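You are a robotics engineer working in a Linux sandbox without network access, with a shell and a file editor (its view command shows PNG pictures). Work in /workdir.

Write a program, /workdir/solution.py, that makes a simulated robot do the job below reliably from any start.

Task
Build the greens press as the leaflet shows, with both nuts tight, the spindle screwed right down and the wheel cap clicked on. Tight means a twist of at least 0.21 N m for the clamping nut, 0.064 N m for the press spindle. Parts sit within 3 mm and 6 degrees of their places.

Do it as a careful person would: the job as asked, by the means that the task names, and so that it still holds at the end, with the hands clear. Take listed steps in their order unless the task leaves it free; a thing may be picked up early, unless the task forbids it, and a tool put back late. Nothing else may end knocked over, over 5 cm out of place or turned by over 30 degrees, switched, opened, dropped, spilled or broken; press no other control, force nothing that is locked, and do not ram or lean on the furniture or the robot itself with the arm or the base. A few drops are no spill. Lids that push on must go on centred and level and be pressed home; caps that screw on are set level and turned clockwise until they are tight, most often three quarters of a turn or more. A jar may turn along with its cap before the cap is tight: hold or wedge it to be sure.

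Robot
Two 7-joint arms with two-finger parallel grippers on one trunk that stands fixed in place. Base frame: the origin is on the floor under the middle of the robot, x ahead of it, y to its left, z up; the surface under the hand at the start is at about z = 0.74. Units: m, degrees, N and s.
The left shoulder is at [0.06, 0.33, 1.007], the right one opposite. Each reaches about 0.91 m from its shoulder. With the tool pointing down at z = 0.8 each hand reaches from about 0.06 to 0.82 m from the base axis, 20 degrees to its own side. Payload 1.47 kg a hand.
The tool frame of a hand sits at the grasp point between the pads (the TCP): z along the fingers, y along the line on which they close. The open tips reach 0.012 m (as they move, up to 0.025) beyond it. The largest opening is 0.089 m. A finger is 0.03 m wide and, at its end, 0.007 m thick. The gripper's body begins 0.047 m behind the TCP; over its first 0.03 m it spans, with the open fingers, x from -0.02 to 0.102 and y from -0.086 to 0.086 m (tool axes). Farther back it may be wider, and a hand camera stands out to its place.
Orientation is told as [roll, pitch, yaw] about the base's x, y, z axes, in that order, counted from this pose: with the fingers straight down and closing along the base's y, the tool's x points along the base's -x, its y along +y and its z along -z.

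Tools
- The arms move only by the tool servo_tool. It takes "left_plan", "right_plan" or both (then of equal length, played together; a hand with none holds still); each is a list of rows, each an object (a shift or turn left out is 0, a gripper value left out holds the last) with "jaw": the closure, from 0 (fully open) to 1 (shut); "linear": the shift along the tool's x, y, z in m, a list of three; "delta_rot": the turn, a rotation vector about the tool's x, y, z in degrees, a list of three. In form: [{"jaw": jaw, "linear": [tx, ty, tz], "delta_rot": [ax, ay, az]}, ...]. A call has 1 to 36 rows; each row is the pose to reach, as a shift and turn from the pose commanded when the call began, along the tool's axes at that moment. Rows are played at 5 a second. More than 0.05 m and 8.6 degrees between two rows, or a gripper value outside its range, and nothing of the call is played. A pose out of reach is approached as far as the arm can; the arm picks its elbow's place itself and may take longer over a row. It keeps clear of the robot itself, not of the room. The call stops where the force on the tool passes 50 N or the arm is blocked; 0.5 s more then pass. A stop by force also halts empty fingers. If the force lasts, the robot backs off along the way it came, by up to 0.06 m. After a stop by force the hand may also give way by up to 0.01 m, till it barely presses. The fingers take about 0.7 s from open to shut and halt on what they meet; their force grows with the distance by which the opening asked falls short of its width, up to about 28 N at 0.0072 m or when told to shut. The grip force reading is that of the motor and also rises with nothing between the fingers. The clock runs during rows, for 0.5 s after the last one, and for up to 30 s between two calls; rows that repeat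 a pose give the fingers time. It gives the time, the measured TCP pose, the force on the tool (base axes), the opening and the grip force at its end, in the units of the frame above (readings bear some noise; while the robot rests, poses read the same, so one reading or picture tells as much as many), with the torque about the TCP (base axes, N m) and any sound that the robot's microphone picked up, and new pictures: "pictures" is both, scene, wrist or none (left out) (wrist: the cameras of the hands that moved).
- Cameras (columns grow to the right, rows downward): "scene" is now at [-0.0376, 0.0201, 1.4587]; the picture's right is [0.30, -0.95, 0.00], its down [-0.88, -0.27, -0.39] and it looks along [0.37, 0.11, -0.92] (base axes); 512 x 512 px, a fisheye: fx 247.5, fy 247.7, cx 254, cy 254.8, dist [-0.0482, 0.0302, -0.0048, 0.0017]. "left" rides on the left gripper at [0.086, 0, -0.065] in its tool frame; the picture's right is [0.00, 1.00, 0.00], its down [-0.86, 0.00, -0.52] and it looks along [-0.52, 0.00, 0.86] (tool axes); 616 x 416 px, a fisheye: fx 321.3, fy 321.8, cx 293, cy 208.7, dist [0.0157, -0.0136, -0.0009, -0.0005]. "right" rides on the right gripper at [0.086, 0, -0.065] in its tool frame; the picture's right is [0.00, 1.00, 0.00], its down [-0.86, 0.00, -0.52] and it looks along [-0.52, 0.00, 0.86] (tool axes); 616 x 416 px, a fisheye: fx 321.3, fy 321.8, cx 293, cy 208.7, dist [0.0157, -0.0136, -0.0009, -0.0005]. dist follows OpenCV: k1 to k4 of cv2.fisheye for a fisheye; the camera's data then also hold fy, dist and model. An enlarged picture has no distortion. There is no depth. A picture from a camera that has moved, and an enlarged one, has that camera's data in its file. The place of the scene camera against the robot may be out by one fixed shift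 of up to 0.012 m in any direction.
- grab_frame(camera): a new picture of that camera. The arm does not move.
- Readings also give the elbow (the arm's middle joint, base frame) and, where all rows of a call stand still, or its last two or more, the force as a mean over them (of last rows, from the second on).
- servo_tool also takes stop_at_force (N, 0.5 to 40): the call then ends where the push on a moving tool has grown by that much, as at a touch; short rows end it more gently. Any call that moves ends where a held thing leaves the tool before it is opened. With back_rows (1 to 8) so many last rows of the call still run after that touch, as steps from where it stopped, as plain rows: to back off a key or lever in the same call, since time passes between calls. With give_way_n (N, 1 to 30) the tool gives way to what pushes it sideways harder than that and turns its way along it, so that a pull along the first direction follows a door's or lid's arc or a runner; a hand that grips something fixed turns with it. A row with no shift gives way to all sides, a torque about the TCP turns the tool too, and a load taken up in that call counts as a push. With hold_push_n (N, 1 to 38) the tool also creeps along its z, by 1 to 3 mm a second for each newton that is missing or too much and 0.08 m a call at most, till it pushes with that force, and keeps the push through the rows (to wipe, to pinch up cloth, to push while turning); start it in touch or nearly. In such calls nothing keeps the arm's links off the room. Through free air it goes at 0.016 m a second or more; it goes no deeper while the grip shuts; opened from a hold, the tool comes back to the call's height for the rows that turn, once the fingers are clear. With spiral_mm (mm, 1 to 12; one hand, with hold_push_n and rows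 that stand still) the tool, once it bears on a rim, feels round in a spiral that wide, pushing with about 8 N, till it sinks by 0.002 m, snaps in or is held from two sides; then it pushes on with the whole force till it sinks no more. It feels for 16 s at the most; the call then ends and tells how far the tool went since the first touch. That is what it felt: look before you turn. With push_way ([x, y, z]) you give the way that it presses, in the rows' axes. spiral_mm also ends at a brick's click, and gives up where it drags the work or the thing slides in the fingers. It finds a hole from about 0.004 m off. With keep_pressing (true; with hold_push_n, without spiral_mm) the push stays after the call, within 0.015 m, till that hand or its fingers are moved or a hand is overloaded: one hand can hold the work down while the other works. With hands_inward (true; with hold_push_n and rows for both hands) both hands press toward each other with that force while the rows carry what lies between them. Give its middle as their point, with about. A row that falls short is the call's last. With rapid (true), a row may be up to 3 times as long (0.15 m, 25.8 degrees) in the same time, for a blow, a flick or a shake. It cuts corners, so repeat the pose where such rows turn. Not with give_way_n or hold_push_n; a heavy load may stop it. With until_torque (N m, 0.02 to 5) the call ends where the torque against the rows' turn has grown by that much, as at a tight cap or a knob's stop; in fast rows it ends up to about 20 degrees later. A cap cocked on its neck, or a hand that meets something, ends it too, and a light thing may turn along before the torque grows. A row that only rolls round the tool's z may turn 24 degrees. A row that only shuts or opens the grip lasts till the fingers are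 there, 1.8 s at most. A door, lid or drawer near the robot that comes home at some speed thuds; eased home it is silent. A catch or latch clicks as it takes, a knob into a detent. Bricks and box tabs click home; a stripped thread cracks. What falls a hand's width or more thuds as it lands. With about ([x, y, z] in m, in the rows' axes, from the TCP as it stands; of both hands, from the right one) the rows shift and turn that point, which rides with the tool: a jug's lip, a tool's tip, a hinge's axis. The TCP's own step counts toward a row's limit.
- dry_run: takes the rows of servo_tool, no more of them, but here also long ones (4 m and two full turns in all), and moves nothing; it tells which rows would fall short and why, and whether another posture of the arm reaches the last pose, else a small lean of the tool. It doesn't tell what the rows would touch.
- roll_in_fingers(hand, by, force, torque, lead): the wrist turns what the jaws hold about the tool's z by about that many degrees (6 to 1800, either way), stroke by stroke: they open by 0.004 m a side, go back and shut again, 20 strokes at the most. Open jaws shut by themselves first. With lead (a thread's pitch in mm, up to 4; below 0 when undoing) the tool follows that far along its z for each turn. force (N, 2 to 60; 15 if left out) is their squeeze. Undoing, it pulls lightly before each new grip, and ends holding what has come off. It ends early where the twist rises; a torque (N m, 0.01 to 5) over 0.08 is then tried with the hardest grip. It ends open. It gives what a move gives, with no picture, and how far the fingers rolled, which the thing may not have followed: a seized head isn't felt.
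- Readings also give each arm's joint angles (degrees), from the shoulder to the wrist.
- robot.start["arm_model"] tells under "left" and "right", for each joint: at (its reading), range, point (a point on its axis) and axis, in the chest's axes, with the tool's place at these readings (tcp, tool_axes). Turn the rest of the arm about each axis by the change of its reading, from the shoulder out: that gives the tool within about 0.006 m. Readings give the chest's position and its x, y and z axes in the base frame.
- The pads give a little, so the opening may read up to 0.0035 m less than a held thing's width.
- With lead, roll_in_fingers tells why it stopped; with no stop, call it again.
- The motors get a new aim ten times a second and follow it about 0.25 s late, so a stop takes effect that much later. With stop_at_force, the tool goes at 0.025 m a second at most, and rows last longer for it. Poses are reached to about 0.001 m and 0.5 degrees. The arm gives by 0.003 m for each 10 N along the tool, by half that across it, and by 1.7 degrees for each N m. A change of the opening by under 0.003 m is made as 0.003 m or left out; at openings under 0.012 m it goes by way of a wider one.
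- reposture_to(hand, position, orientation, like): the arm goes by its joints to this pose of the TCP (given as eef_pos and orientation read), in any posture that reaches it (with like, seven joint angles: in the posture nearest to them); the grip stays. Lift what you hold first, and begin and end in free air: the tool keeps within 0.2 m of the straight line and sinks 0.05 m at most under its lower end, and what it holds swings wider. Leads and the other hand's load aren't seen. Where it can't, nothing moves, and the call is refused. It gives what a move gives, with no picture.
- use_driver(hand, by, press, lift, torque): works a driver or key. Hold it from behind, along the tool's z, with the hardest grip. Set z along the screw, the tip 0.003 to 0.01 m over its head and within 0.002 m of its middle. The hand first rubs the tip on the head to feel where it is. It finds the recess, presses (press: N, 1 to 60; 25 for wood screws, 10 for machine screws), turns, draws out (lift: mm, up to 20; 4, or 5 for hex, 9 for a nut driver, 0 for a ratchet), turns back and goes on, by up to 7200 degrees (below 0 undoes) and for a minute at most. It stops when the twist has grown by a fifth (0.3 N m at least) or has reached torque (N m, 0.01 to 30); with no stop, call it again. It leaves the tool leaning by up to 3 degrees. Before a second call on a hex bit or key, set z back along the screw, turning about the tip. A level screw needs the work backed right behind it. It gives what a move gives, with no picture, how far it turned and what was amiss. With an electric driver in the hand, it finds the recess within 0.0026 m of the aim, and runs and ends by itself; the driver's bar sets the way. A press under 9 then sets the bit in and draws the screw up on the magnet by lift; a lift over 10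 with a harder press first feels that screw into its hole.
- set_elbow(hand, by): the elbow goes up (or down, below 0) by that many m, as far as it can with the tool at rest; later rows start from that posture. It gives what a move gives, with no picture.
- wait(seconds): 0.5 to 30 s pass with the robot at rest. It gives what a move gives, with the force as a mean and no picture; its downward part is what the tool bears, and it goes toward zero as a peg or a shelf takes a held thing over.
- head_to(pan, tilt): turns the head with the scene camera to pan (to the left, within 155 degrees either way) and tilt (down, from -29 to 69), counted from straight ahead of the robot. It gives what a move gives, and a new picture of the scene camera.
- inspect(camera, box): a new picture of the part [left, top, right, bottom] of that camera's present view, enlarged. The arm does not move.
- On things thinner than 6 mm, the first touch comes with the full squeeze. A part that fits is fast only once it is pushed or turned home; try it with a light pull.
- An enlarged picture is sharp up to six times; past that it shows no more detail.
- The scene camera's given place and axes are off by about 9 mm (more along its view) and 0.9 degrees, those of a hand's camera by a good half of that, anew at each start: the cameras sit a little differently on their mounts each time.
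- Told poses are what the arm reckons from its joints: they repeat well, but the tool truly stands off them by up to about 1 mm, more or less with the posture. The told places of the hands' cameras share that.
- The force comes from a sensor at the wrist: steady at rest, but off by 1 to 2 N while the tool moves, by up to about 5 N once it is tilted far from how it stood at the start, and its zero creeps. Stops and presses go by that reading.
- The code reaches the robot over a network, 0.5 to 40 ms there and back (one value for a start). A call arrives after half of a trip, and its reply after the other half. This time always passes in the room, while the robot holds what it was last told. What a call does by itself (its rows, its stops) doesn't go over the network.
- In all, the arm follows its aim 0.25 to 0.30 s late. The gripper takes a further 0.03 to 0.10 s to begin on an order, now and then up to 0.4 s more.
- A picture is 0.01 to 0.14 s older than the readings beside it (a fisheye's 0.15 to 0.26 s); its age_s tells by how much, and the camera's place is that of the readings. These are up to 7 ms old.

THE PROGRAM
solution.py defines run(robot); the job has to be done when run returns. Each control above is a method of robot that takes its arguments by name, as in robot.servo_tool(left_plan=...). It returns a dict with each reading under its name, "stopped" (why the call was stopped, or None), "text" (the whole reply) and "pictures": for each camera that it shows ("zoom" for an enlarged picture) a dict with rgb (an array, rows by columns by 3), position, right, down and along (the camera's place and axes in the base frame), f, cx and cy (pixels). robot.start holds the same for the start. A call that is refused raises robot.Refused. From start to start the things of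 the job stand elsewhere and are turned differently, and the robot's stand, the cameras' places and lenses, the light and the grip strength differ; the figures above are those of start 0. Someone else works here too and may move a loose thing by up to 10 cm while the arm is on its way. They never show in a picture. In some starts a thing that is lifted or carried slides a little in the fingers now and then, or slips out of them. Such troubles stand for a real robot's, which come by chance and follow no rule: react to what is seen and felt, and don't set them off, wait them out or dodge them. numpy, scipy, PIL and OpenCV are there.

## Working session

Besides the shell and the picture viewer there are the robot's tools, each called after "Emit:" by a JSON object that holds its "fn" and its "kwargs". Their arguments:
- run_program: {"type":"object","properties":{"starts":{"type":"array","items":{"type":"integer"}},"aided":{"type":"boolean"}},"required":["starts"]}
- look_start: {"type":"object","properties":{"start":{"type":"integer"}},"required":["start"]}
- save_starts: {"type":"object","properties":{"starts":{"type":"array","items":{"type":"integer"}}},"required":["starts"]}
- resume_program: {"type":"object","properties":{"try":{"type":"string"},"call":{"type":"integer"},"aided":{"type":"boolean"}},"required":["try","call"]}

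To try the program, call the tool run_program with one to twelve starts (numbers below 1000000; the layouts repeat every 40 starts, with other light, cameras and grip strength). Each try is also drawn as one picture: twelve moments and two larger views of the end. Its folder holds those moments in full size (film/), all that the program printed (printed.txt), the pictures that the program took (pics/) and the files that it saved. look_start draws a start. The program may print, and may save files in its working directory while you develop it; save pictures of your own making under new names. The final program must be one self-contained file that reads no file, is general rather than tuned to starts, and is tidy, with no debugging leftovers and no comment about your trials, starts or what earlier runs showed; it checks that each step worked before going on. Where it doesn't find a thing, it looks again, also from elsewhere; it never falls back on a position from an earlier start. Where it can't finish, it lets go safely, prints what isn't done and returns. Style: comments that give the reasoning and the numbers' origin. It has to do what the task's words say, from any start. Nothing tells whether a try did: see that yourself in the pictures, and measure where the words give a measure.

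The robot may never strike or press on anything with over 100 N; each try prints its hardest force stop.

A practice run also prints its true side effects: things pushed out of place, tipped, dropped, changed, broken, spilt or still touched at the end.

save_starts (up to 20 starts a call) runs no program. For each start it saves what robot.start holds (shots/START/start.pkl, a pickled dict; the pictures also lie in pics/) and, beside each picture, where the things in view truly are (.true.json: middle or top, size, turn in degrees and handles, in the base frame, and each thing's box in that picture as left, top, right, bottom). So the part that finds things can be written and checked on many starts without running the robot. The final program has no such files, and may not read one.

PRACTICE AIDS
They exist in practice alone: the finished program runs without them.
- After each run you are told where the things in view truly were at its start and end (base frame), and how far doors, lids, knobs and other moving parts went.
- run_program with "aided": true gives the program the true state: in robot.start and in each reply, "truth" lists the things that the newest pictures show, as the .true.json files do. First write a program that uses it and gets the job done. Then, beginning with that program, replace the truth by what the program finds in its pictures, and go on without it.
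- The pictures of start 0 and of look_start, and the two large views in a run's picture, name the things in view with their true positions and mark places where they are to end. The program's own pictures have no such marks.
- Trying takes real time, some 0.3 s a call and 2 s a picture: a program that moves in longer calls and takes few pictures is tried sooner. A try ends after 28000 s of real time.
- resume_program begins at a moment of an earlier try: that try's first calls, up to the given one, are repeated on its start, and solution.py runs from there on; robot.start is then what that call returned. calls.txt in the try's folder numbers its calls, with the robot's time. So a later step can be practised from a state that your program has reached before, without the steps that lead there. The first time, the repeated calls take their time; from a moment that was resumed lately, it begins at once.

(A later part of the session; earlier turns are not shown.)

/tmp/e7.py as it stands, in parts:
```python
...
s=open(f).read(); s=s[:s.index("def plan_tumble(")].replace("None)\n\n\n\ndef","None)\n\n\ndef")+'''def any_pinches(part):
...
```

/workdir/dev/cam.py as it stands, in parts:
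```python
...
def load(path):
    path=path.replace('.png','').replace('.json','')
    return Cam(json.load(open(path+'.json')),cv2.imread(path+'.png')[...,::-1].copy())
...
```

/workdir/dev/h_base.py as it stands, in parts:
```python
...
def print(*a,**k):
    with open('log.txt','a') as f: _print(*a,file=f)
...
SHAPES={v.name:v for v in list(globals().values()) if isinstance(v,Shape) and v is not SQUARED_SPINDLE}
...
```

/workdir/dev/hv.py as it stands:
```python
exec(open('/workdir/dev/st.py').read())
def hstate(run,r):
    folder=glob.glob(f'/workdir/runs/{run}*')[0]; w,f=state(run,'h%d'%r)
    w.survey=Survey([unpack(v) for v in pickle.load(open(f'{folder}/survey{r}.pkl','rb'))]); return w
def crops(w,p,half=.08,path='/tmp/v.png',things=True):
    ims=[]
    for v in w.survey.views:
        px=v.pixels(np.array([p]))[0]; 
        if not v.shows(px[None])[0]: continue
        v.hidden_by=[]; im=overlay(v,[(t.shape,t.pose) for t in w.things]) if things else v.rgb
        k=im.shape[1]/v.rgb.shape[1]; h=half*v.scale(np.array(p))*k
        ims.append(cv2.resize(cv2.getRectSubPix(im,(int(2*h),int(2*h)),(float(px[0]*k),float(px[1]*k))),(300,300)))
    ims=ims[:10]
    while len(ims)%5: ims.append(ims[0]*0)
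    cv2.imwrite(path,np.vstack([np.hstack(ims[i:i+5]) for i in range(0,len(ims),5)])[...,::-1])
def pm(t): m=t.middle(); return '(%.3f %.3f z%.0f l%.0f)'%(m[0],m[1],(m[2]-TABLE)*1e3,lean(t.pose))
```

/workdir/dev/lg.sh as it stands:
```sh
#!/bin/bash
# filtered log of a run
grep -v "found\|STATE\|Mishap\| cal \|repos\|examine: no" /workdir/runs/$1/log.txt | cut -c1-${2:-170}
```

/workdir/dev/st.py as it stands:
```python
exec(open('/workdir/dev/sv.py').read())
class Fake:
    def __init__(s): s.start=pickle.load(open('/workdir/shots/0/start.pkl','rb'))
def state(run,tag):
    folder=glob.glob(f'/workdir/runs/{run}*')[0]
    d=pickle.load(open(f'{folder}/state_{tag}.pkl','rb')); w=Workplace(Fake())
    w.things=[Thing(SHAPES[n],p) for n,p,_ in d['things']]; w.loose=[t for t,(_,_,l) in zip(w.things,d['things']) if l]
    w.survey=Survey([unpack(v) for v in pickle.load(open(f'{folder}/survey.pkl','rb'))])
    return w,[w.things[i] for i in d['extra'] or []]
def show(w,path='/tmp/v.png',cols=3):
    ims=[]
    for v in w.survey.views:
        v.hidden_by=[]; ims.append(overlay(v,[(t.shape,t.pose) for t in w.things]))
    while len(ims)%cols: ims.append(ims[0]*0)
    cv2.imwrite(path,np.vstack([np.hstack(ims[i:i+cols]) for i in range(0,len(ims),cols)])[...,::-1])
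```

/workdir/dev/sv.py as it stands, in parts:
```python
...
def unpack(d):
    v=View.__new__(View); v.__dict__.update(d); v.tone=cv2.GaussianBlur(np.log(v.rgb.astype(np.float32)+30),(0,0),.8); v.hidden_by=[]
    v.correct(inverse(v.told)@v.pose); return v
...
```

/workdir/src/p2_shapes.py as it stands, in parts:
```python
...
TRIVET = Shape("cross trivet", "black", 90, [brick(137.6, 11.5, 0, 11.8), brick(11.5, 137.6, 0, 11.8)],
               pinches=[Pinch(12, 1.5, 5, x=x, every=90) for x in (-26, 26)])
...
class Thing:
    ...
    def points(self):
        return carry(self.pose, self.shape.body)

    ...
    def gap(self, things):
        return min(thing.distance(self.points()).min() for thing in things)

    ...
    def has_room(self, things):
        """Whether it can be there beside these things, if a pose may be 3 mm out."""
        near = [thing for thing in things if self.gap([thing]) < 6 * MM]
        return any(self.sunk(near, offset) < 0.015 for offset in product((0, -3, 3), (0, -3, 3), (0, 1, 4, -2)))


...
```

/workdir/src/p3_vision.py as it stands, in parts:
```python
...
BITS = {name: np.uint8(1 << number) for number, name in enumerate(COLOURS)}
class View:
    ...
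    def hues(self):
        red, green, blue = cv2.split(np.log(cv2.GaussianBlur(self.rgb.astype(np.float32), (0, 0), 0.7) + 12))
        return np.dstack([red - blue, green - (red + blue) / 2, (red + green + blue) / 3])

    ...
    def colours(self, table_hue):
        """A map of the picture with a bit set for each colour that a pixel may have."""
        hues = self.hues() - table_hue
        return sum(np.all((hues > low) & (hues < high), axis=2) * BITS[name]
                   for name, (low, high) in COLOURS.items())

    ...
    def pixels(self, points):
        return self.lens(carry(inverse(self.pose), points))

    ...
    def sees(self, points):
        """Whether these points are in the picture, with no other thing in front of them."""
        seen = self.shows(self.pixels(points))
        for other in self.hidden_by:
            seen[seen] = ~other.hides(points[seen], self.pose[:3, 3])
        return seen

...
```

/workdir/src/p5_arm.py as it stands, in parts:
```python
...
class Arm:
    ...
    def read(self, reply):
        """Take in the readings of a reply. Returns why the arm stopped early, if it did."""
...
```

View /tmp/v.png

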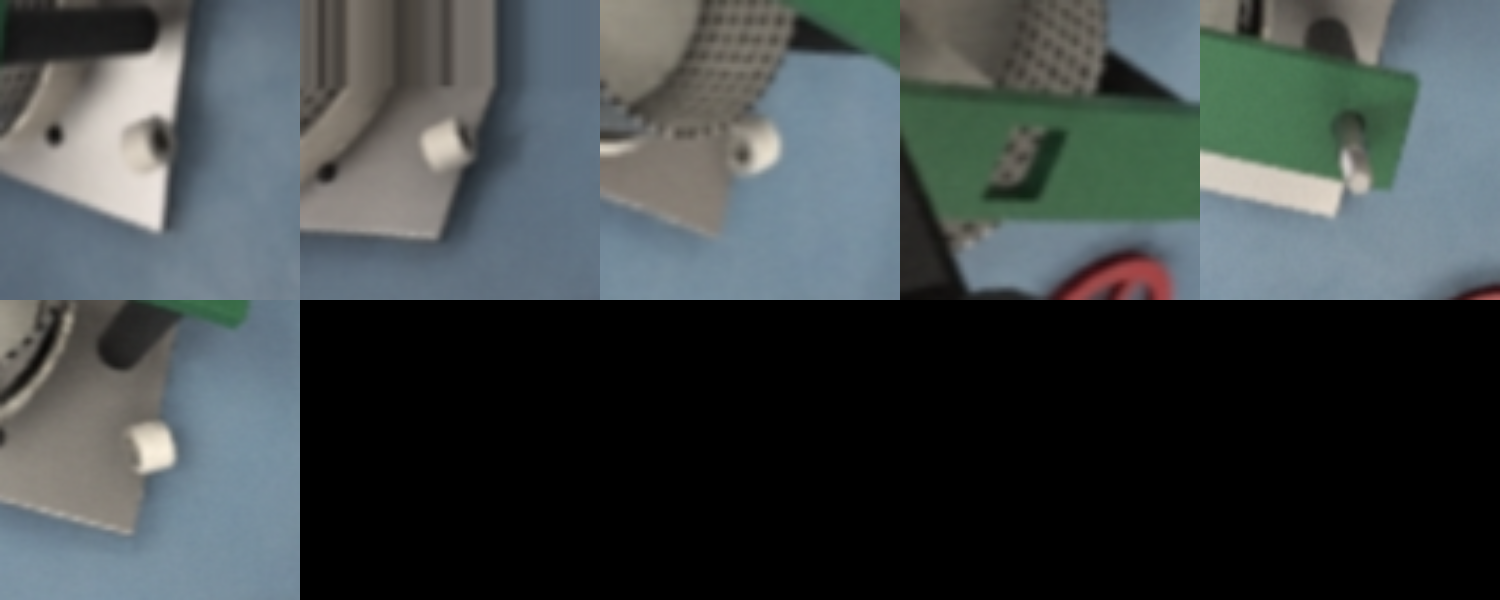

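```bash
cd /workdir; cat > /tmp/t7.py <<'E'
exec(open('/workdir/dev/hv.py').read())
name,foot,hue,r,tr,vs,hb=pickle.load(open('/workdir/runs/044_start261/exam011.pkl','rb')); part=Thing(TRIVET,r); others=[Thing(SHAPES[n],p) for n,p in hb]
print([(t.shape.name,pm(t),round(part.gap([t]),4)) for t in others if part.gap([t])<.02],part.has_room(others))
for v in vs:
    v=unpack(v); v.hidden_by=others; s=v.sees(part.points()); c,rw=v.pixels(part.points()[s]).astype(int).T; print(s.mean(),(v.colours(hue)&BITS['black']>0)[rw,c].mean(),np.median((v.hues()-hue)[rw,c],axis=0))
E
python3 /tmp/t7.py; sed -n '/trivet has slipped/,/HUNT/p' runs/044_start261/log.txt | grep "found" | head -20 | cut -c1-110;  grep -n -B6 -A2 "hardest at 50" runs/044_start257/log.txt | head -12 | cut -c1-250; dev/lg.sh 044_start257 200 | sed -n '/step 16/,$p' | grep -v "=== step\|sight\|take" | cut -c1-170 | head -20
```

```text
[('press spindle', '(0.533 0.593 z15 l80)', np.float64(-0.0065))] False
0.58 0.3333333333333333 [ 0.2753 -0.0158 -0.241 ]
0.63 0.7354497354497355 [ 0.2783 -0.019  -0.3794]
  found cross beam (array([0.467, 0.231, 0.74 ]), 0, 87) 0.95 0.88
  found cross beam (array([0.394, 0.241, 0.74 ]), 0, 86) 0.88
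  found hand wheel (array([0.486, 0.021, 0.74 ]), 0, -3) 0.89
  found press plate (array([ 0.631, -0.019,  0.74 ]), 0, 0) 0.93 0.23
  found strainer cup (array([0.424, 0.507, 0.74 ]), 0, 0) 0.55 0.16 0.09
  found long sleeve (array([0.8  , 0.595, 0.748]), 0, 0) 0.64 0.38 0.27
  found long sleeve (array([0.812, 0.649, 0.748]), 0, 0) 0.45 0.27 0.18
  found square bush (array([ 0.495, -0.204,  0.74 ]), 0, 83) 0.75 0.15 0.12
  found clamping nut (array([ 0.575, -0.135,  0.74 ]), 0, 29) 0.84 0.83 0.12
  found clamping nut (array([ 0.483, -0.095,  0.74 ]), 0, 14) 0.83 0.12 0.08
  found thick washer (array([ 0.442, -0.205,  0.74 ]), 0, 0) 0.91 0.88 0.13
  found thick washer (array([0.378, 0.013, 0.74 ]), 0, 0) 0.88 0.13 0.10
  found wheel cap (array([ 0.395, -0.067,  0.74 ]), 0, 0) 0.82 0.35 0.34
  found press spindle (array([0.487, 0.591, 0.747]), 80, 3) 0.62 0.46 0.31
  found short spacer (array([ 0.786, -0.193,  0.74 ]), 0, 0) 0.64 0.62 0.25
  found short spacer (array([ 0.372, -0.162,  0.74 ]), 0, 0) 0.62 0.25 0.16
502- pick hand wheel right (0.536 -0.046 z8 lean180 b-126) [-81. -30.   0.] w14 tight t3659 call 1295
503-  o201 sight wheel [2.6 9.7 0.0|-0.0 0.0 3.2] 0.75
504-   not as expected (0.539 -0.037 z8 lean180 b-122)
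505-STATE c1299 call 1299
506- pick hand wheel right (0.539 -0.037 z8 lean180 b-122) [-77. -30.   0.] w14 tight t3666 call 1299
507-  o202 sight wheel [-0.2 -0.1 0.0|0.0 -0.0 -0.3] 0.72
508:   #1304 servo r {'stop_at_force': 5} z34.0 F [0.3, -2.4, -1.0] w 0.0218 stops so far: 1, the hardest at 50 N | stopped in row 7 (right hand): the force on the tool passed its limit at 50 N (the readings are from after the stop); the commanded po
509-TROUBLE the fingers didn't get hold of the hand wheel
510-Mishap: the fingers didn't get hold of the hand wheel.
--
518-  o204 sight wheel [0.1 -0.8 0.0|0.0 -0.0 -0.2] 0.76
519-  o205 take wheel [5.2 -10.7 0.0|0.0 -0.0 3.0] 0.32
 pick hand wheel left (0.502 -0.043 z9 lean0 b6) [-84.   0.  -0.] w24 roomy t3502 call 1219
   #1229 servo l {} z262.7 F [1.2, -0.2, -0.4] w 0.0 stopped in row 16 (left hand): the held thing left the tool; the commanded pose is now the measured one 
TROUBLE the hand wheel has slipped out
  HUNT hand wheel 25s round 10 0.87(0.455 0.076 z9 lean179 b-169) 0.29(0.626 0.187 z187 lean0 b93) 0.26(0.456 0.076 z51 lean87 b-172) 0.16(0.655 0.093 z183 lean88 b156) 0
  o195 IDENT wheel at [0.455 0.076 0.741] -> 0.88 (0.454 0.076 z8 lean180 b-169) TRUE (0.454 0.075 z9 tilt180 yaw-80.0) 7s
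 pick hand wheel left (0.454 0.076 z8 lean180 b-169) [-34. -30.  -0.] w14 tight t3595 call 1262
 set down (0.506 -0.051 z47 lean75 b40) [41. 75. -1.] TUMBLE
   #1275 servo l {'stop_at_force': 5} z48.0 F [0.8, -0.5, -1.0] w 0.0131 stopped in row 14 (left hand): FORCE;  
  o199 IDENT wheel at [ 0.513 -0.045  0.74 ] -> 0.82 (0.533 -0.043 z8 lean180 b-126) TRUE (0.534 -0.042 z9 tilt180 yaw54.0) 6s
 pick hand wheel right (0.533 -0.043 z8 lean180 b-126) [ 99. -30.  -0.] w14 tight t3643 call 1284
   #1291 servo r {'stop_at_force': 5} z33.4 F [-0.6, 1.2, -0.1] w 0.0221 stopped in row 7 (right hand): FORCE;  
TROUBLE the fingers didn't get hold of the hand wheel
 pick hand wheel right (0.536 -0.046 z8 lean180 b-126) [-81. -30.   0.] w14 tight t3659 call 1295
   not as expected (0.539 -0.037 z8 lean180 b-122)
 pick hand wheel right (0.539 -0.037 z8 lean180 b-122) [-77. -30.   0.] w14 tight t3666 call 1299
   #1304 servo r {'stop_at_force': 5} z34.0 F [0.3, -2.4, -1.0] w 0.0218 stops so far: 1, the hardest at 50 N | stopped in row 7 (right hand): the force on the tool passe
TROUBLE the fingers didn't get hold of the hand wheel
 pick hand wheel left (0.539 -0.037 z8 lean180 b-123) [102. -30.  -0.] w14 tight t3674 call 1308
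   not as expected (0.542 -0.044 z8 lean180 b-128)
 pick hand wheel left (0.542 -0.044 z8 lean180 b-128) [ 97. -30.  -0.] w14 tight t3682 call 1312
```

```bash
cd /workdir; wc -l src/*; cat dev/mk.sh; ls runs | tail -5
```

```text
    81 src/p1_geom.py
   322 src/p2_shapes.py
   316 src/p3_vision.py
   140 src/p4_find.py
   288 src/p5_arm.py
   133 src/p6_plan.py
   423 src/p7_cell.py
   211 src/p8_job.py
  1914 total
#!/bin/bash
# builds solution.py from the parts, plus an optional harness
cd /workdir; cat src/p*.py "$@" > solution.py; python3 -m py_compile solution.py
044_start257
044_start258
044_start259
044_start260
044_start261
```

```bash
cd /workdir; cat src/p4_find.py
```

```text
# --------------------------------------------------------------------------
# Finding things anywhere on the table: first by colour, then by their edges
# --------------------------------------------------------------------------

class Survey:
    """Views of the table, laid over a grid of cells and layers above it."""

    CELL, LAYER = 2.5 * MM, 8 * MM
    AREA = ((0.1, 1.05), (-0.55, 0.95))     # a little more than the hands reach, in x and y
    # Where a dropped part may lie: on the table, on a flat part, on the press plate, on a fitted beam.
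    PERCHES = (0, 10 * MM, 36 * MM, 132 * MM, 160 * MM)

    def __init__(self, views):
        self.views, self.colours = views, [view.colours(view.table_hue()) for view in views]
        self.layers, self.maps = {}, {}
        self.grid = np.stack(np.meshgrid(*[np.arange(*span, self.CELL) for span in self.AREA],
                                         indexing="ij"), axis=-1)
        # The table top is the convex hull of the larger patches of its colour.
        blue = sum(((seen & BITS["table"] > 0) - 0.5) * weight for seen, weight in self.layer(0)) > 0
        blue = cv2.morphologyEx(blue.astype(np.uint8), cv2.MORPH_OPEN, np.ones((9, 9)))
        self.table = np.zeros_like(blue)
        if blue.any():
            cv2.fillConvexPoly(self.table, cv2.convexHull(cv2.findNonZero(blue)), 1)
        # How far each cell is from the table's edge; negative outside.
        self.inland = self.CELL * (cv2.distanceTransform(self.table, cv2.DIST_L2, 3)
                                   - cv2.distanceTransform(1 - self.table, cv2.DIST_L2, 3))

    def layer(self, number):
        """For each view, the colours seen through a layer's cells and how much they count (0 to 255)."""
        if number not in self.layers:
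            points = np.insert(self.grid, 2, TABLE + (number + 0.5) * self.LAYER, axis=2).astype(np.float32)
            self.layers[number] = []
            for view, colours in zip(self.views, self.colours):
                pixels, rays = view.pixels(points).astype(np.float32), view.pose[:3, 3] - points
                # Steep views count most, since little is hidden from them.
                steep = (rays[..., 2] / np.linalg.norm(rays, axis=2)) ** 6
                weight = (255 * steep * (steep > 0.02) * view.shows(pixels)).astype(np.uint8)
                self.layers[number].append((cv2.remap(colours, pixels, None, cv2.INTER_NEAREST), weight))
        return self.layers[number]

    def evidence(self, colour, number):
        """Three maps: that a cell is filled with this colour, that it is free, and that it is unlike it.

        One view that sees the table or a wooden holder through a cell proves it free.
        Beyond the table's edge the grey floor tells little either way."""
        if (colour, number) not in self.maps:
            filled, total, free = np.zeros((3, *self.table.shape), np.float32)
            for seen, weight in self.layer(number):
                own, ground = seen & BITS[colour] > 0, seen & (BITS["table"] | BITS["wood"]) > 0
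                filled, total = filled + own * weight, total + weight
                free = np.maximum(free, (weight > 0) * ~own * np.float32(0.4 + 0.6 * ground))
            self.maps[colour, number] = (filled / (total + 0.3) * np.float32(0.7 + 0.3 * self.table),
                                         np.where(self.table, free, np.float32(0.8)), np.ceil(free))
        return self.maps[colour, number]

    def average(self, colour, kind, points):
        """The mean evidence at these points, with their origin put on each cell in turn."""
        return sum(np.roll(self.evidence(colour, int(max(0, z) / self.LAYER))[kind],
                           (-round(x / self.CELL), -round(y / self.CELL)), axis=(0, 1))
                   for x, y, z in points) / len(points)

    def room(self, things, height=2 * MM):
        """A map of how far each cell is from these things at a height above the table, up to 0.1 m."""
        room = np.full(self.table.shape, 0.1)
        for thing in things:
            near = np.abs(self.grid - thing.middle()[:2]).max(axis=2) < thing.shape.radius + 0.1
            points = np.insert(self.grid[near], 2, TABLE + height, axis=1)
            room[near] = np.minimum(room[near], thing.distance(points))
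        return room

    def matches(self, shape, rest, height, allowed, count, least):
        """The allowed places at this height where the shape's colour fills it and ends round it."""
        bulk = carry(rest, shape.body)
        # The border: points a little outside the shape, as seen from above.
        ways = np.random.default_rng(0).uniform(0, 360, len(bulk))
        border = bulk + (5 * MM + shape.radius / 8) * np.array([heading(way) for way in ways])
        plumb = border[:, None] * (1, 1, 0) + np.linspace((0, 0, MM), (0, 0, bulk[:, 2].max()), 30)
        gaps = shape.distance(carry(inverse(rest), plumb)).min(axis=1)
        border = border[gaps > 0.6 * gaps.max()][:32]

        yaws = shape.yaws(rest, 9 * MM)
        poses = [standing(0, 0, height, yaw) for yaw in yaws]
        # Squaring the border's share tells a whole thing from the rim of a larger one.
        scores = np.array([self.average(shape.colour, 0, carry(pose, bulk[:32])) * allowed
                           * self.average(shape.colour, 2 if height else 1, carry(pose, border)) ** 2
                           for pose in poses])
        size = np.linalg.norm(bulk[:, :2], axis=1).max()
        for _ in range(count):
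            k, i, j = np.unravel_index(scores.argmax(), scores.shape)
            if scores[k, i, j] < least:
                break
            yield scores[k, i, j], Thing(shape, shift(*self.grid[i, j], TABLE) @ poses[k] @ rest)
            near = np.linalg.norm(self.grid - self.grid[i, j], axis=2) < max(0.02, size / 2)
            # A long thing may lie the other way round, so that stays open.
            alike = (np.abs(wrap(yaws - yaws[k])) < 95) | (abs(rest[2, 2]) > 0.99)
            scores[alike[:, None, None] & near] = 0

    def within(self, points, distance):
        """A map of the cells this close to any of these points."""
        return np.any([np.linalg.norm(self.grid - point[:2], axis=2) < distance for point in points], axis=0)

    def detect(self, shape, known, area, strayed=False, hints=()):
        """Likely things of this shape in an area, besides the known ones, as (score, thing); best first.

        A part that has strayed may lie any way up, and on top of others. `hints` are poses to try."""
        self.maps = {key: maps for key, maps in self.maps.items() if key[0] == shape.colour}    # saves memory
        # Parts may overhang the table. Only the wooden block shares its place with another thing.
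        area, solid = area & (self.inland > -0.01), [other for other in known if other.shape is not BLOCK]
        leads = [(0.9, Thing(shape, pose)) for pose in hints]
        if shape is SPINDLE:
            leads += [(0.9, Thing(shape, other.pose)) for other in known if other.shape is BLOCK]
        # The floor and the wall beside the table are grey and white, which makes for false leads.
        count = 14 if shape.radius < 0.02 else 5
        for height in self.PERCHES if strayed else (0,):
            allowed = area & (self.room(solid, height + (5 if strayed else 2) * MM) > 0)
            if height:
                allowed &= self.room(known, height - 7 * MM) < 0
            for rest in (*shape.rests, *shape.falls * strayed) if allowed.any() else ():
                leads += self.matches(shape, rest, height, allowed, 3 if height else count, 0.1 if strayed else 0.2)
        results = []
        for colour, thing in leads:
            body = thing.points()
            views = sorted(self.views, key=lambda v: v.scale(thing.middle())
                           * v.shows(v.pixels(body)).mean())[-2:]
            for view in views:
                view.hidden_by = known
            span = 6 * MM + max(shape.radius, shape.height * np.sin(np.radians(lean(thing.pose)))) / 8
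            thing.pose, support = fit(
                views, shape, search(views, shape, thing.pose, span, thing.likely_turns(8)),
                [0.005, 0.005, 0.004 * strayed, 3 * strayed, 3 * strayed, 4], span / 3)
            # What is mostly hidden may match by chance, with the colour of what hides it.
            screens = [other for other in known
                       if other.shape is LEAFLET or (strayed and other.shape.colour == shape.colour)]
            hidden = np.any([other.hides(body, views[-1].pose[:3, 3]) for other in screens], axis=0).mean()
            results.append((colour * support * (1 - hidden), thing))
        found = []
        for score, thing in sorted(results, key=lambda result: -result[0]):
            if not any(thing.overlaps(other, 0.35 if strayed else 0.1) for other in known + [t for _, t in found]):
                found.append((score, thing))
        return found
```

```bash
cd /workdir; cat src/p7_cell.py
```

```text
# --------------------------------------------------------------------------
# The workplace: finding parts, picking them up and putting them down
# --------------------------------------------------------------------------

# What to look for and how many. Things of a rare colour or a large size come first,
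# so that they can't be mistaken for the later ones.
KIT = {BEAM: 2, WHEEL: 1, STAND: 1, DISH: 1, PLATE: 1, CUP: 1, TRIVET: 1, LEAFLET: 1,
       SLEEVE: 2, BLOCK: 1, BUSH: 1, NUT: 2, WASHER: 2, CAP: 1, SPINDLE: 1, SPACER: 2}
# From these places, a third of a metre up, the hand cameras see all that the hands reach.
LOOKOUTS = {"right": [(0.72, -0.22), (0.42, -0.2)],
            "left": [(0.42, 0.55), (0.7, 0.55), (0.69, 0.18), (0.44, 0.18)]}
# Where a camera is checked from: height, bearing and distance aside. Turning the hand shows up an
# error in the camera's place, going aside one in its roll, and coming closer one in its aim.
FAR = [(0.23, -110, -0.07), (0.23, 0, 0), (0.23, 110, 0.07)]        # high enough to clear the rods
NEAR = [(0.055, -110, 0), (0.11, 0, -0.07), (0.055, 0, 0), (0.11, 0, 0.07), (0.055, 110, 0)]
# The share of its edges that a thing must show. In plain view it shows over 0.7; chance gives up to 0.55.
SURE = 0.6          # where it may have been moved
SEEN = 0.45         # where only its exact place is in doubt
GLIMPSED = 0.3      # where it has just been felt to be
TOUCH = 5           # N: well above the force reading's noise, well below what the pads hold


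class Workplace:
    def __init__(self, robot):
        self.robot = robot
        self.arms = [Arm(robot, "right"), Arm(robot, "left")]
        self.things = []        # everything known to be on the table
        self.loose = []         # those of them that are still to be fitted
        self.strays = set()     # the kinds of part that have gone missing
        self.survey, self.rounds = None, 0

    # ---- taking turns

    def park(self, arm):
        """Move a hand up and out to its own side, clear of the table and the other arm.

        Drawn in further, the upper arm would stand upright, from where the shoulder may flip over."""
        home = hand_pose((0.56, 0.6 * arm.sign, 1.04), 28 * arm.sign)
        if apart(arm.pose, home) > 0.02:
            arm.travel(home, self.things, OPEN)
        if arm.twisted():
            arm.untwist()

    def go(self, arm, pose, opening=None):
        for other in self.arms:
            if other is not arm or (arm.twisted() and arm.load is None):
                self.park(other)
        arm.travel(pose, self.things, opening)

    def others(self, part):
        return [thing for thing in self.things if thing is not part]

    # ---- looking over the table

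    def look_round(self, arm):
        """Pictures of the arm's side of the table; each round sees it from a new angle."""
        swing = (0, 1, -1)[self.rounds % 3]
        views = []
        for x, y in LOOKOUTS[arm.side]:
            self.go(arm, hand_pose((x - 0.02 * abs(swing), y + 0.05 * swing, 1.08), -20 * swing, 24), OPEN)
            views.append(arm.picture())
        arm.table_hue = np.median([view.table_hue() for view in views], axis=0)
        return views

    def calibrate(self, arm, thing, stations, span):
        """Correct the hand camera's pose by views of a flat part. Returns whether it worked."""
        views, middle = [], thing.pose[:3, 3]
        for height, way, aside in stations:
            way += arm.outward(middle)
            pose = hand_pose(middle + aside * heading(way + 90) + (0, 0, height), way)
            self.go(arm, arm.raised(pose, self.things, MARGIN, OPEN))
            views.append(arm.close_up(thing.points(), 2 * span + 2 * MM))
            views[-1].hidden_by = self.others(thing)
        fix, pose, agreed = calibrate(views, thing, span)
        if agreed:
            arm.fix, thing.pose = arm.fix @ fix, pose
        return agreed

    def take_stock(self):
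        """Calibrate the cameras and find everything."""
        views, marks = [], {}
        for arm in self.arms:
            arm.unwind()
        for arm in self.arms:
            while arm not in marks:
                own = self.look_round(arm)
                survey = Survey(own)
                # A hand that points down reaches 0.65 m with ease.
                area = survey.within([arm.shoulder], 0.65)
                flat = (thing for shape in (WHEEL, BEAM, TRIVET)
                        for score, thing in survey.detect(shape, [], area) if score > 0.35)
                mark = next((thing for thing in flat if self.calibrate(arm, thing, FAR, 12 * MM)), None)
                if mark is not None:
                    marks[arm] = mark
                elif self.rounds < 3:
                    self.rounds += 1
                else:
                    raise Trouble(f"the {arm.side} camera finds no part to check itself on")
            for view in own:
                view.correct(arm.fix)
            views += own
        self.list_kit(views)
        # Now that the obstacles are known, the cameras can be checked from close by.
        for arm, mark in reversed(marks.items()):
            flat = sorted((thing for thing in self.loose if thing.shape in (WHEEL, BEAM)),
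                          key=lambda thing: apart(thing.pose, mark.pose))
            any(self.calibrate(arm, thing, NEAR, 2 * MM) for thing in flat
                if np.linalg.norm((thing.middle() - arm.shoulder)[:2]) < 0.68)

    def missing(self, shape):
        return KIT[shape] - sum(thing.shape.name == shape.name for thing in self.things)

    def list_kit(self, views=(), hints=None):
        """Find all that is missing. A faint match counts only after looks from more angles."""
        views = list(views)
        for looks, least in enumerate((0.3, 0.22, 0.15)):
            if looks or not views:
                self.rounds += 1
                views += [view for arm in self.arms for view in self.look_round(arm)]
            self.survey = Survey(views)
            # Strays come last, as they may lie on any other thing.
            for shape in sorted(filter(self.missing, KIT), key=lambda shape: shape in self.strays):
                if shape in self.strays:
                    self.hunt(shape, (hints or {}).get(shape, ()), SURE - 0.06 * looks)
                else:
                    for _ in range(self.missing(shape)):
                        self.pick_out(shape, least)
            if not any(self.missing(shape) for shape in KIT if shape not in (LEAFLET, BLOCK)):
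                return

    def detect(self, shape, *stray):
        stands = [thing.middle() for thing in self.things if thing.shape is STAND]
        # The leaflet matters only if it stands by the press, anything else if it is in reach.
        area = (self.survey.within(stands, 0.4) if shape is LEAFLET and stands
                else self.survey.within([arm.shoulder for arm in self.arms], REACH))
        known = [thing for thing in self.things if not (shape is SLEEVE and thing.shape is PEG)]
        return self.survey.detect(shape, known, area, *stray)

    def pick_out(self, shape, least):
        """Add the likeliest thing of this shape to the known ones, if it scores at least this."""
        for score, thing in self.detect(shape)[:1]:
            # Of mere obstacles, rather one too many. Many things in a room are grey like the spindle.
            if score > {LEAFLET: 0.15, BLOCK: 0.15, SPINDLE: 1.6 * least}.get(shape, least):
                self.add(thing)

    def hunt(self, shape, hints, least):
        """Follow the best leads to a stray part; only a close look tells which is true."""
        for _, thing in self.detect(shape, True, hints)[:5]:
            if self.missing(shape) and self.examine(thing, least):
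                self.add(thing)

    def add(self, thing):
        self.things.append(thing)
        if thing.shape.pinches:
            self.loose.append(thing)
        on_rack = lean(thing.pose) < 5 and abs(thing.pose[2, 3] - TABLE - 8 * MM) < 4 * MM
        if thing.shape is SLEEVE and on_rack and not any(
                other.shape is STAND and apart(thing.pose, other.pose) < 0.14 for other in self.things):
            self.things.append(Thing(PEG, standing(*thing.pose[:2, 3])))

    def forget(self, thing):
        self.things, self.loose = self.others(thing), [part for part in self.loose if part is not thing]

    def find(self, shape, hints=()):
        """The loose things of this shape. If one is missing, the table is looked over again."""
        if self.missing(shape):
            for part in self.loose:     # whatever moved it may have moved others as well
                self.forget(part)
            if shape.pinches:
                self.strays.add(shape)
            self.list_kit(hints={shape: hints})
        known = [thing for thing in (self.loose if shape.pinches else self.things) if thing.shape is shape]
        if not known:
            raise Trouble(f"the {shape.name} is nowhere to be seen")
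        return known

    # ---- looking closely

    def measure(self, views, thing, span, turns=0):
        """The pose of a thing that rests where it is thought to, give or take `span`, and its support."""
        for view in views:
            view.hidden_by = self.others(thing)
        # The two edges of a thin wall are easily mixed up, so a poor match is sought anew
        # from a little nearer and farther.
        results = []
        for dz in (0, 2 * MM, -2 * MM):
            guess = search(views, thing.shape, shift(z=dz) @ thing.pose, span, thing.likely_turns(turns))
            results.append(fit(views, thing.shape, guess, [0.003, 0.003, 0.001, 0, 0, 3 if turns else 0]))
            if results[-1][1] > 0.75:
                break
        pose, support = max(results, key=lambda result: result[1])
        # One picture tells the distance poorly, so go along the line of sight to the known height.
        seen = carry(pose, views[0].edges(thing.shape, pose)[0] if support else [(0, 0, 0)])
        ray = seen.mean(0) - views[0].pose[:3, 3] if len(seen) else np.array([0, 0, -1])
        return shift(*ray * (thing.pose[2, 3] - pose[2, 3]) / ray[2]) @ pose, support

    def examine(self, part, least):
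        """Look at a part's place from two sides and find out how it lies. Returns whether it is there."""
        middle = part.middle()

        def vantage(arm, way):
            poses = [hand_pose(middle, arm.outward(middle) + way, tilt) for tilt in (0, 15, 30, 45)]
            poses = [pose @ shift(z=max(0.1, CRUISE - middle[2]) / pose[2, 2]) for pose in poses]
            return min((arm.raised(pose, self.things, MARGIN, OPEN) for pose in poses), key=arm.cost)

        plans = {arm: [vantage(arm, way) for way in (-50, 50)] for arm in self.arms}
        arm, views = min(plans, key=lambda arm: sum(map(arm.cost, plans[arm]))), []
        for pose in plans[arm]:
            if np.isfinite(arm.cost(pose)):
                self.go(arm, pose, OPEN)
                views.append(arm.close_up(middle[None], 0.03 + max(part.shape.radius, part.shape.height / 2)))
                views[-1].hidden_by = self.others(part)
        if not views:
            return False
        pose, support = identify(views, part.shape, part.foot(), arm.table_hue, self.others(part))
        if support > least:
            part.pose = pose
        return support > least

    def relocate(self, part):
        if not self.examine(part, 0.5):
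            self.forget(part)
            raise Trouble(f"the {part.shape.name} is gone from its place")

    def hover(self, arm, pose, part):
        """Above a grasp: the open hand is clear of everything and its tips are over the part."""
        top = carry(part.pose, part.shape.body)[:, 2].max()
        tips = carry(pose, [(x, 0, tip_length(OPEN)) for x in (-PAD, PAD)])[:, 2].min()
        pose = shift(z=max(0, top + MARGIN - tips)) @ pose
        return arm.in_reach(arm.raised(pose, self.things, MARGIN, OPEN))

    def sight(self, grasp):
        """Go above a part and measure it. Returns whether it lies as the grasp expects."""
        arm, part = grasp.arm, grasp.thing
        expected, above = part.pose, self.hover(arm, grasp.pose, part)
        self.go(arm, above, OPEN)
        pose, support = self.measure([arm.close_up(part.points(), 15 * MM)], part, 10 * MM, 8)
        if support > SURE:
            part.pose = pose
        else:
            self.relocate(part)
        as_expected = np.abs(part.points() - carry(expected, part.shape.body)).max() < 8 * MM
        if as_expected and support <= SURE:
            self.go(arm, above, OPEN)
        return as_expected

    def feel_load(self, arm, view):
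        """Check how the part lies in the fingers. Returns whether it has slid."""
        part = arm.load
        part.pose = arm.pose @ arm.grip
        pose, support = self.measure([view], part, 3 * MM, 1)
        if apart(pose, part.pose) < 0.8 * MM and support > arm.grip_support - 0.2:
            return False
        # Between the pads it can only sink, swing about the line on which they close, and droop.
        pads = frame(carry(arm.pose, (0, 0, 0.015))) @ turn("Z", bearing(arm.pose[:3, 1]) - 90)
        pose, support = max((fit([view], part.shape, shift(z=-drop * MM) @ part.pose,
                                 [0.0003, 0.0002, 0.004, 1, 6, 0], 4 * MM, pads) for drop in (0, 4, 8)),
                            key=lambda result: result[1])
        if support > SEEN:
            part.pose, arm.grip, arm.grip_support = pose, inverse(arm.pose) @ pose, support
        return True

    # ---- handling

    def take(self, grasp):
        """Come down on a part from above, shut the fingers on it and lift it clear."""
        arm, part = grasp.arm, grasp.thing
        target = part.pose @ grasp.hold
        above = frame(np.r_[target[:2, 3], arm.pose[2, 3]], target[:3, :3])
        arm.set_jaws(grasp.opening)
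        arm.play(arm.line(arm.pose, above) + arm.line(above, target, 5 * MM) + [target], stop_at_force=TOUCH)
        if arm.pose[2, 3] - target[2, 3] < 2 * MM:
            arm.set_jaws(0)
        if not arm.holds(grasp.pinch) or arm.width > grasp.opening - 3 * MM:
            raise arm.failed(target, f"the fingers didn't get hold of the {part.shape.name}")
        # The pads have centred the part between them; while it still rests, its height is sure.
        grip = inverse(arm.pose) @ part.pose
        grip[1, 3] = inverse(grasp.hold)[1, 3]
        part.pose = arm.pose @ grip
        pose, support = self.measure([arm.close_up(part.points(), 6 * MM)], part, 3 * MM, 2)
        arm.load, arm.held_width, arm.grip_support = part, arm.width, support
        # A bowl that is held by its wall is seen too much from the side to be measured well.
        arm.grip = inverse(arm.pose) @ pose if support > SEEN and part.shape not in (DISH, CUP) else grip
        stopped = arm.move(arm.raised(arm.pose, self.others(part), MARGIN, *arm.bulk()), 0.015)
        if stopped or arm.lost_load():
            raise Trouble(f"the {part.shape.name} didn't come along: {stopped}")

    def aim_at(self, arm, seat, mate):
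        """Carry the load above its seat and line it up, by one picture of both it and its mate.

        Returns the seat as that picture shows it."""
        part = arm.load
        self.go(arm, arm.raised(seat @ inverse(arm.grip), self.others(part), MARGIN, *arm.bulk()))
        part.pose = arm.pose @ arm.grip
        view = arm.close_up(np.vstack([part.points(), carry(seat, part.shape.body)]), 12 * MM)
        self.feel_load(arm, view)
        if mate is not None:
            pose, support = self.measure([view], mate, 3 * MM)
            if support > SEEN:
                seat = pose @ inverse(mate.pose) @ seat
        arm.move(shift(z=part.pose[2, 3] - seat[2, 3]) @ seat @ inverse(arm.grip))
        return seat

    def lower(self, arm, seat):
        """Lower the load to its seat; where it catches on a rim, feel for the way in."""
        part, goal, free = arm.load, seat @ inverse(arm.grip), arm.force
        # A wide part touches early, since it hangs up to two degrees askew.
        slack = 2 * MM + part.shape.radius / 28
        for force in [TOUCH] + [2 * TOUCH] * 5:     # a part on a rod rubs a little
            before = arm.pose[2, 3]
            arm.move(shift(z=-MM) @ goal, 3 * MM, stop_at_force=force)
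            if before - arm.pose[2, 3] < 1.5 * MM and arm.pose[2, 3] - goal[2, 3] > slack:
                # A tight fit takes a firm push; the pads hold 25 N.
                push, spiral = (25, 2) if part.shape in (BUSH, CAP) else (8, 4)
                arm.push(push, spiral_mm=spiral)
            if arm.lost_load():
                raise Trouble(f"the {part.shape.name} left the fingers")
            if arm.pose[2, 3] - goal[2, 3] < slack:
                return
            # The arm gives by 0.15 mm a newton across the tool; going that way ends the rubbing.
            goal[:2, 3] = arm.pose[:2, 3]
            arm.move(shift(*(arm.force - free)[:2] * 0.15 * MM) @ arm.pose)
        raise arm.failed(goal, f"the {part.shape.name} sticks {(arm.pose - goal)[2, 3] / MM:.0f} mm above its seat")

    def let_go(self, arm, seat, opening, least=GLIMPSED):
        """Open the fingers, rise, and measure where the part has come to rest."""
        part, arm.load = arm.load, None
        part.pose = frame(np.r_[(arm.pose @ arm.grip)[:2, 3], seat[2, 3]], seat[:3, :3])
        arm.set_jaws(opening)
        arm.move(self.hover(arm, arm.pose, part), 0.015)
        arm.set_jaws(OPEN)
        pose, support = self.measure([arm.close_up(part.points(), 10 * MM)], part, 4 * MM, 4)
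        if support > least:
            part.pose = pose
        else:
            self.relocate(part)

    def set_down(self, arm, spot, opening, tumble=False):
        """Put the load on the bare table and let go at the first touch; more pushing would tip it."""
        part, goal = arm.load, spot @ inverse(arm.grip)
        self.go(arm, arm.raised(goal, self.others(part), MARGIN, *arm.bulk()))
        arm.move(shift(z=-4 * MM) @ goal, 2 * MM, stop_at_force=TOUCH)
        if arm.lost_load():
            raise Trouble(f"the {part.shape.name} left the fingers")
        if not tumble:
            return self.let_go(arm, spot, opening, SURE)
        part.pose, arm.load = shift(z=TABLE - Thing(part.shape, spot).foot()[2]) @ spot, None
        arm.set_jaws(opening)
        arm.move(shift(z=3 * MM) @ arm.pose @ way_back(part.shape), 5 * MM)
        arm.move(arm.raised(arm.pose, self.things, MARGIN, OPEN), 0.015)
        self.relocate(part)

    def put_on(self, arm, seat, opening, mate, drop):
        """Put the load on its seat, or let it go `drop` above."""
        part = arm.load
        seat = self.aim_at(arm, seat, mate)
        self.lower(arm, shift(z=drop) @ seat)
        if drop:
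            # A long part swings between the pads before the wrist feels that one end has caught.
            self.feel_load(arm, arm.close_up(carry(arm.pose @ arm.grip, part.shape.body), 0))
            if lean(part.pose) > 2:
                raise Trouble(f"the {part.shape.name} has caught at one end")
        self.let_go(arm, seat, opening)

    def recover(self):
        """After a mishap, get both hands empty and up in the clear."""
        for arm in self.arms:
            if arm.load is not None and arm.lost_load():
                self.forget(arm.load)
                arm.load = None
            if arm.load is not None:
                arm.move(arm.raised(arm.pose, self.others(arm.load), MARGIN, *arm.bulk()), 0.01)
                self.put_aside(arm)
            else:
                arm.set_jaws(min(OPEN, arm.width + 8 * MM))
                arm.move(arm.raised(shift(z=0.01) @ arm.pose, self.things, MARGIN, OPEN), 0.015)

    def put_aside(self, arm):
        """Set the load down on a free place of the table, with the grip that the hand has on it."""
        part, others, opening = arm.load, self.others(arm.load), arm.width + 10 * MM
        for spot, rest in product(self.spare_places(part), (np.eye(4), *part.shape.rests)):
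            seats = [spot @ turn("Z", yaw) @ rest for yaw in range(0, 360, 30)]
            seat = min(seats, key=lambda seat: arm.cost(seat @ inverse(arm.grip)))
            pose = seat @ inverse(arm.grip)
            if (np.isfinite(arm.cost(pose)) and not arm.failures(pose) and Thing(part.shape, seat).gap(others) > 0.01
                    and clearance(arm.balls(pose, opening), others) > 0):
                return self.set_down(arm, seat, opening)
        raise Trouble(f"there is no room to put the {part.shape.name} down")

    def spare_places(self, part):
        """Free places on the table for this part, those first that are nearest to both shoulders."""
        survey, radius, yaw = self.survey, part.shape.radius, 0
        room = np.minimum(survey.room(self.others(part)), survey.inland - 0.02)
        if part.shape is BEAM:      # it needs only a strip, across the robot's front like the stand
            room, radius, yaw = minimum_filter1d(room, int(0.22 / survey.CELL), axis=1), 0.025, 90
        far = np.max([np.linalg.norm(survey.grid - arm.shoulder[:2], axis=2) for arm in self.arms], axis=0)
        cost = np.where(room > radius + 0.015, np.abs(far - 0.58) - 1.5 * room, np.inf)
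        for _ in range(6):
            cell = np.unravel_index(cost.argmin(), cost.shape)
            if np.isfinite(cost[cell]):
                yield standing(*survey.grid[cell], TABLE, yaw)
                cost[np.linalg.norm(survey.grid - survey.grid[cell], axis=2) < 0.07] = np.inf

    def bring_closer(self, part, seat, arm):
        """Make one move after which the arm can better take the part to its seat.

        What the arm can't take as it lies is stood upright where it can."""
        shape, others = part.shape, self.others(part)
        spots = [spot for spot in self.spare_places(part)
                 if plan_move(Thing(shape, spot), seat, [arm], others, SLANTS_TO_FIT)]
        overturned = shape.rescues and lean(part.pose) > 20
        plan = None if overturned else plan_transfer(part, spots, self.arms, others)
        tumble = plan is None
        for pinches in (shape.rescues, any_pinches(part)):
            plan = plan or plan_tumble(part, pinches, spots, self.arms, others)
        if plan is None:
            self.forget(part)       # it, or something next to it, may have been seen wrongly
            raise Trouble(f"no hand can take the {shape.name} to its place")
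        pick, end = plan
        if self.sight(pick):
            self.take(pick)
            self.set_down(pick.arm, end, pick.opening, tumble)
```

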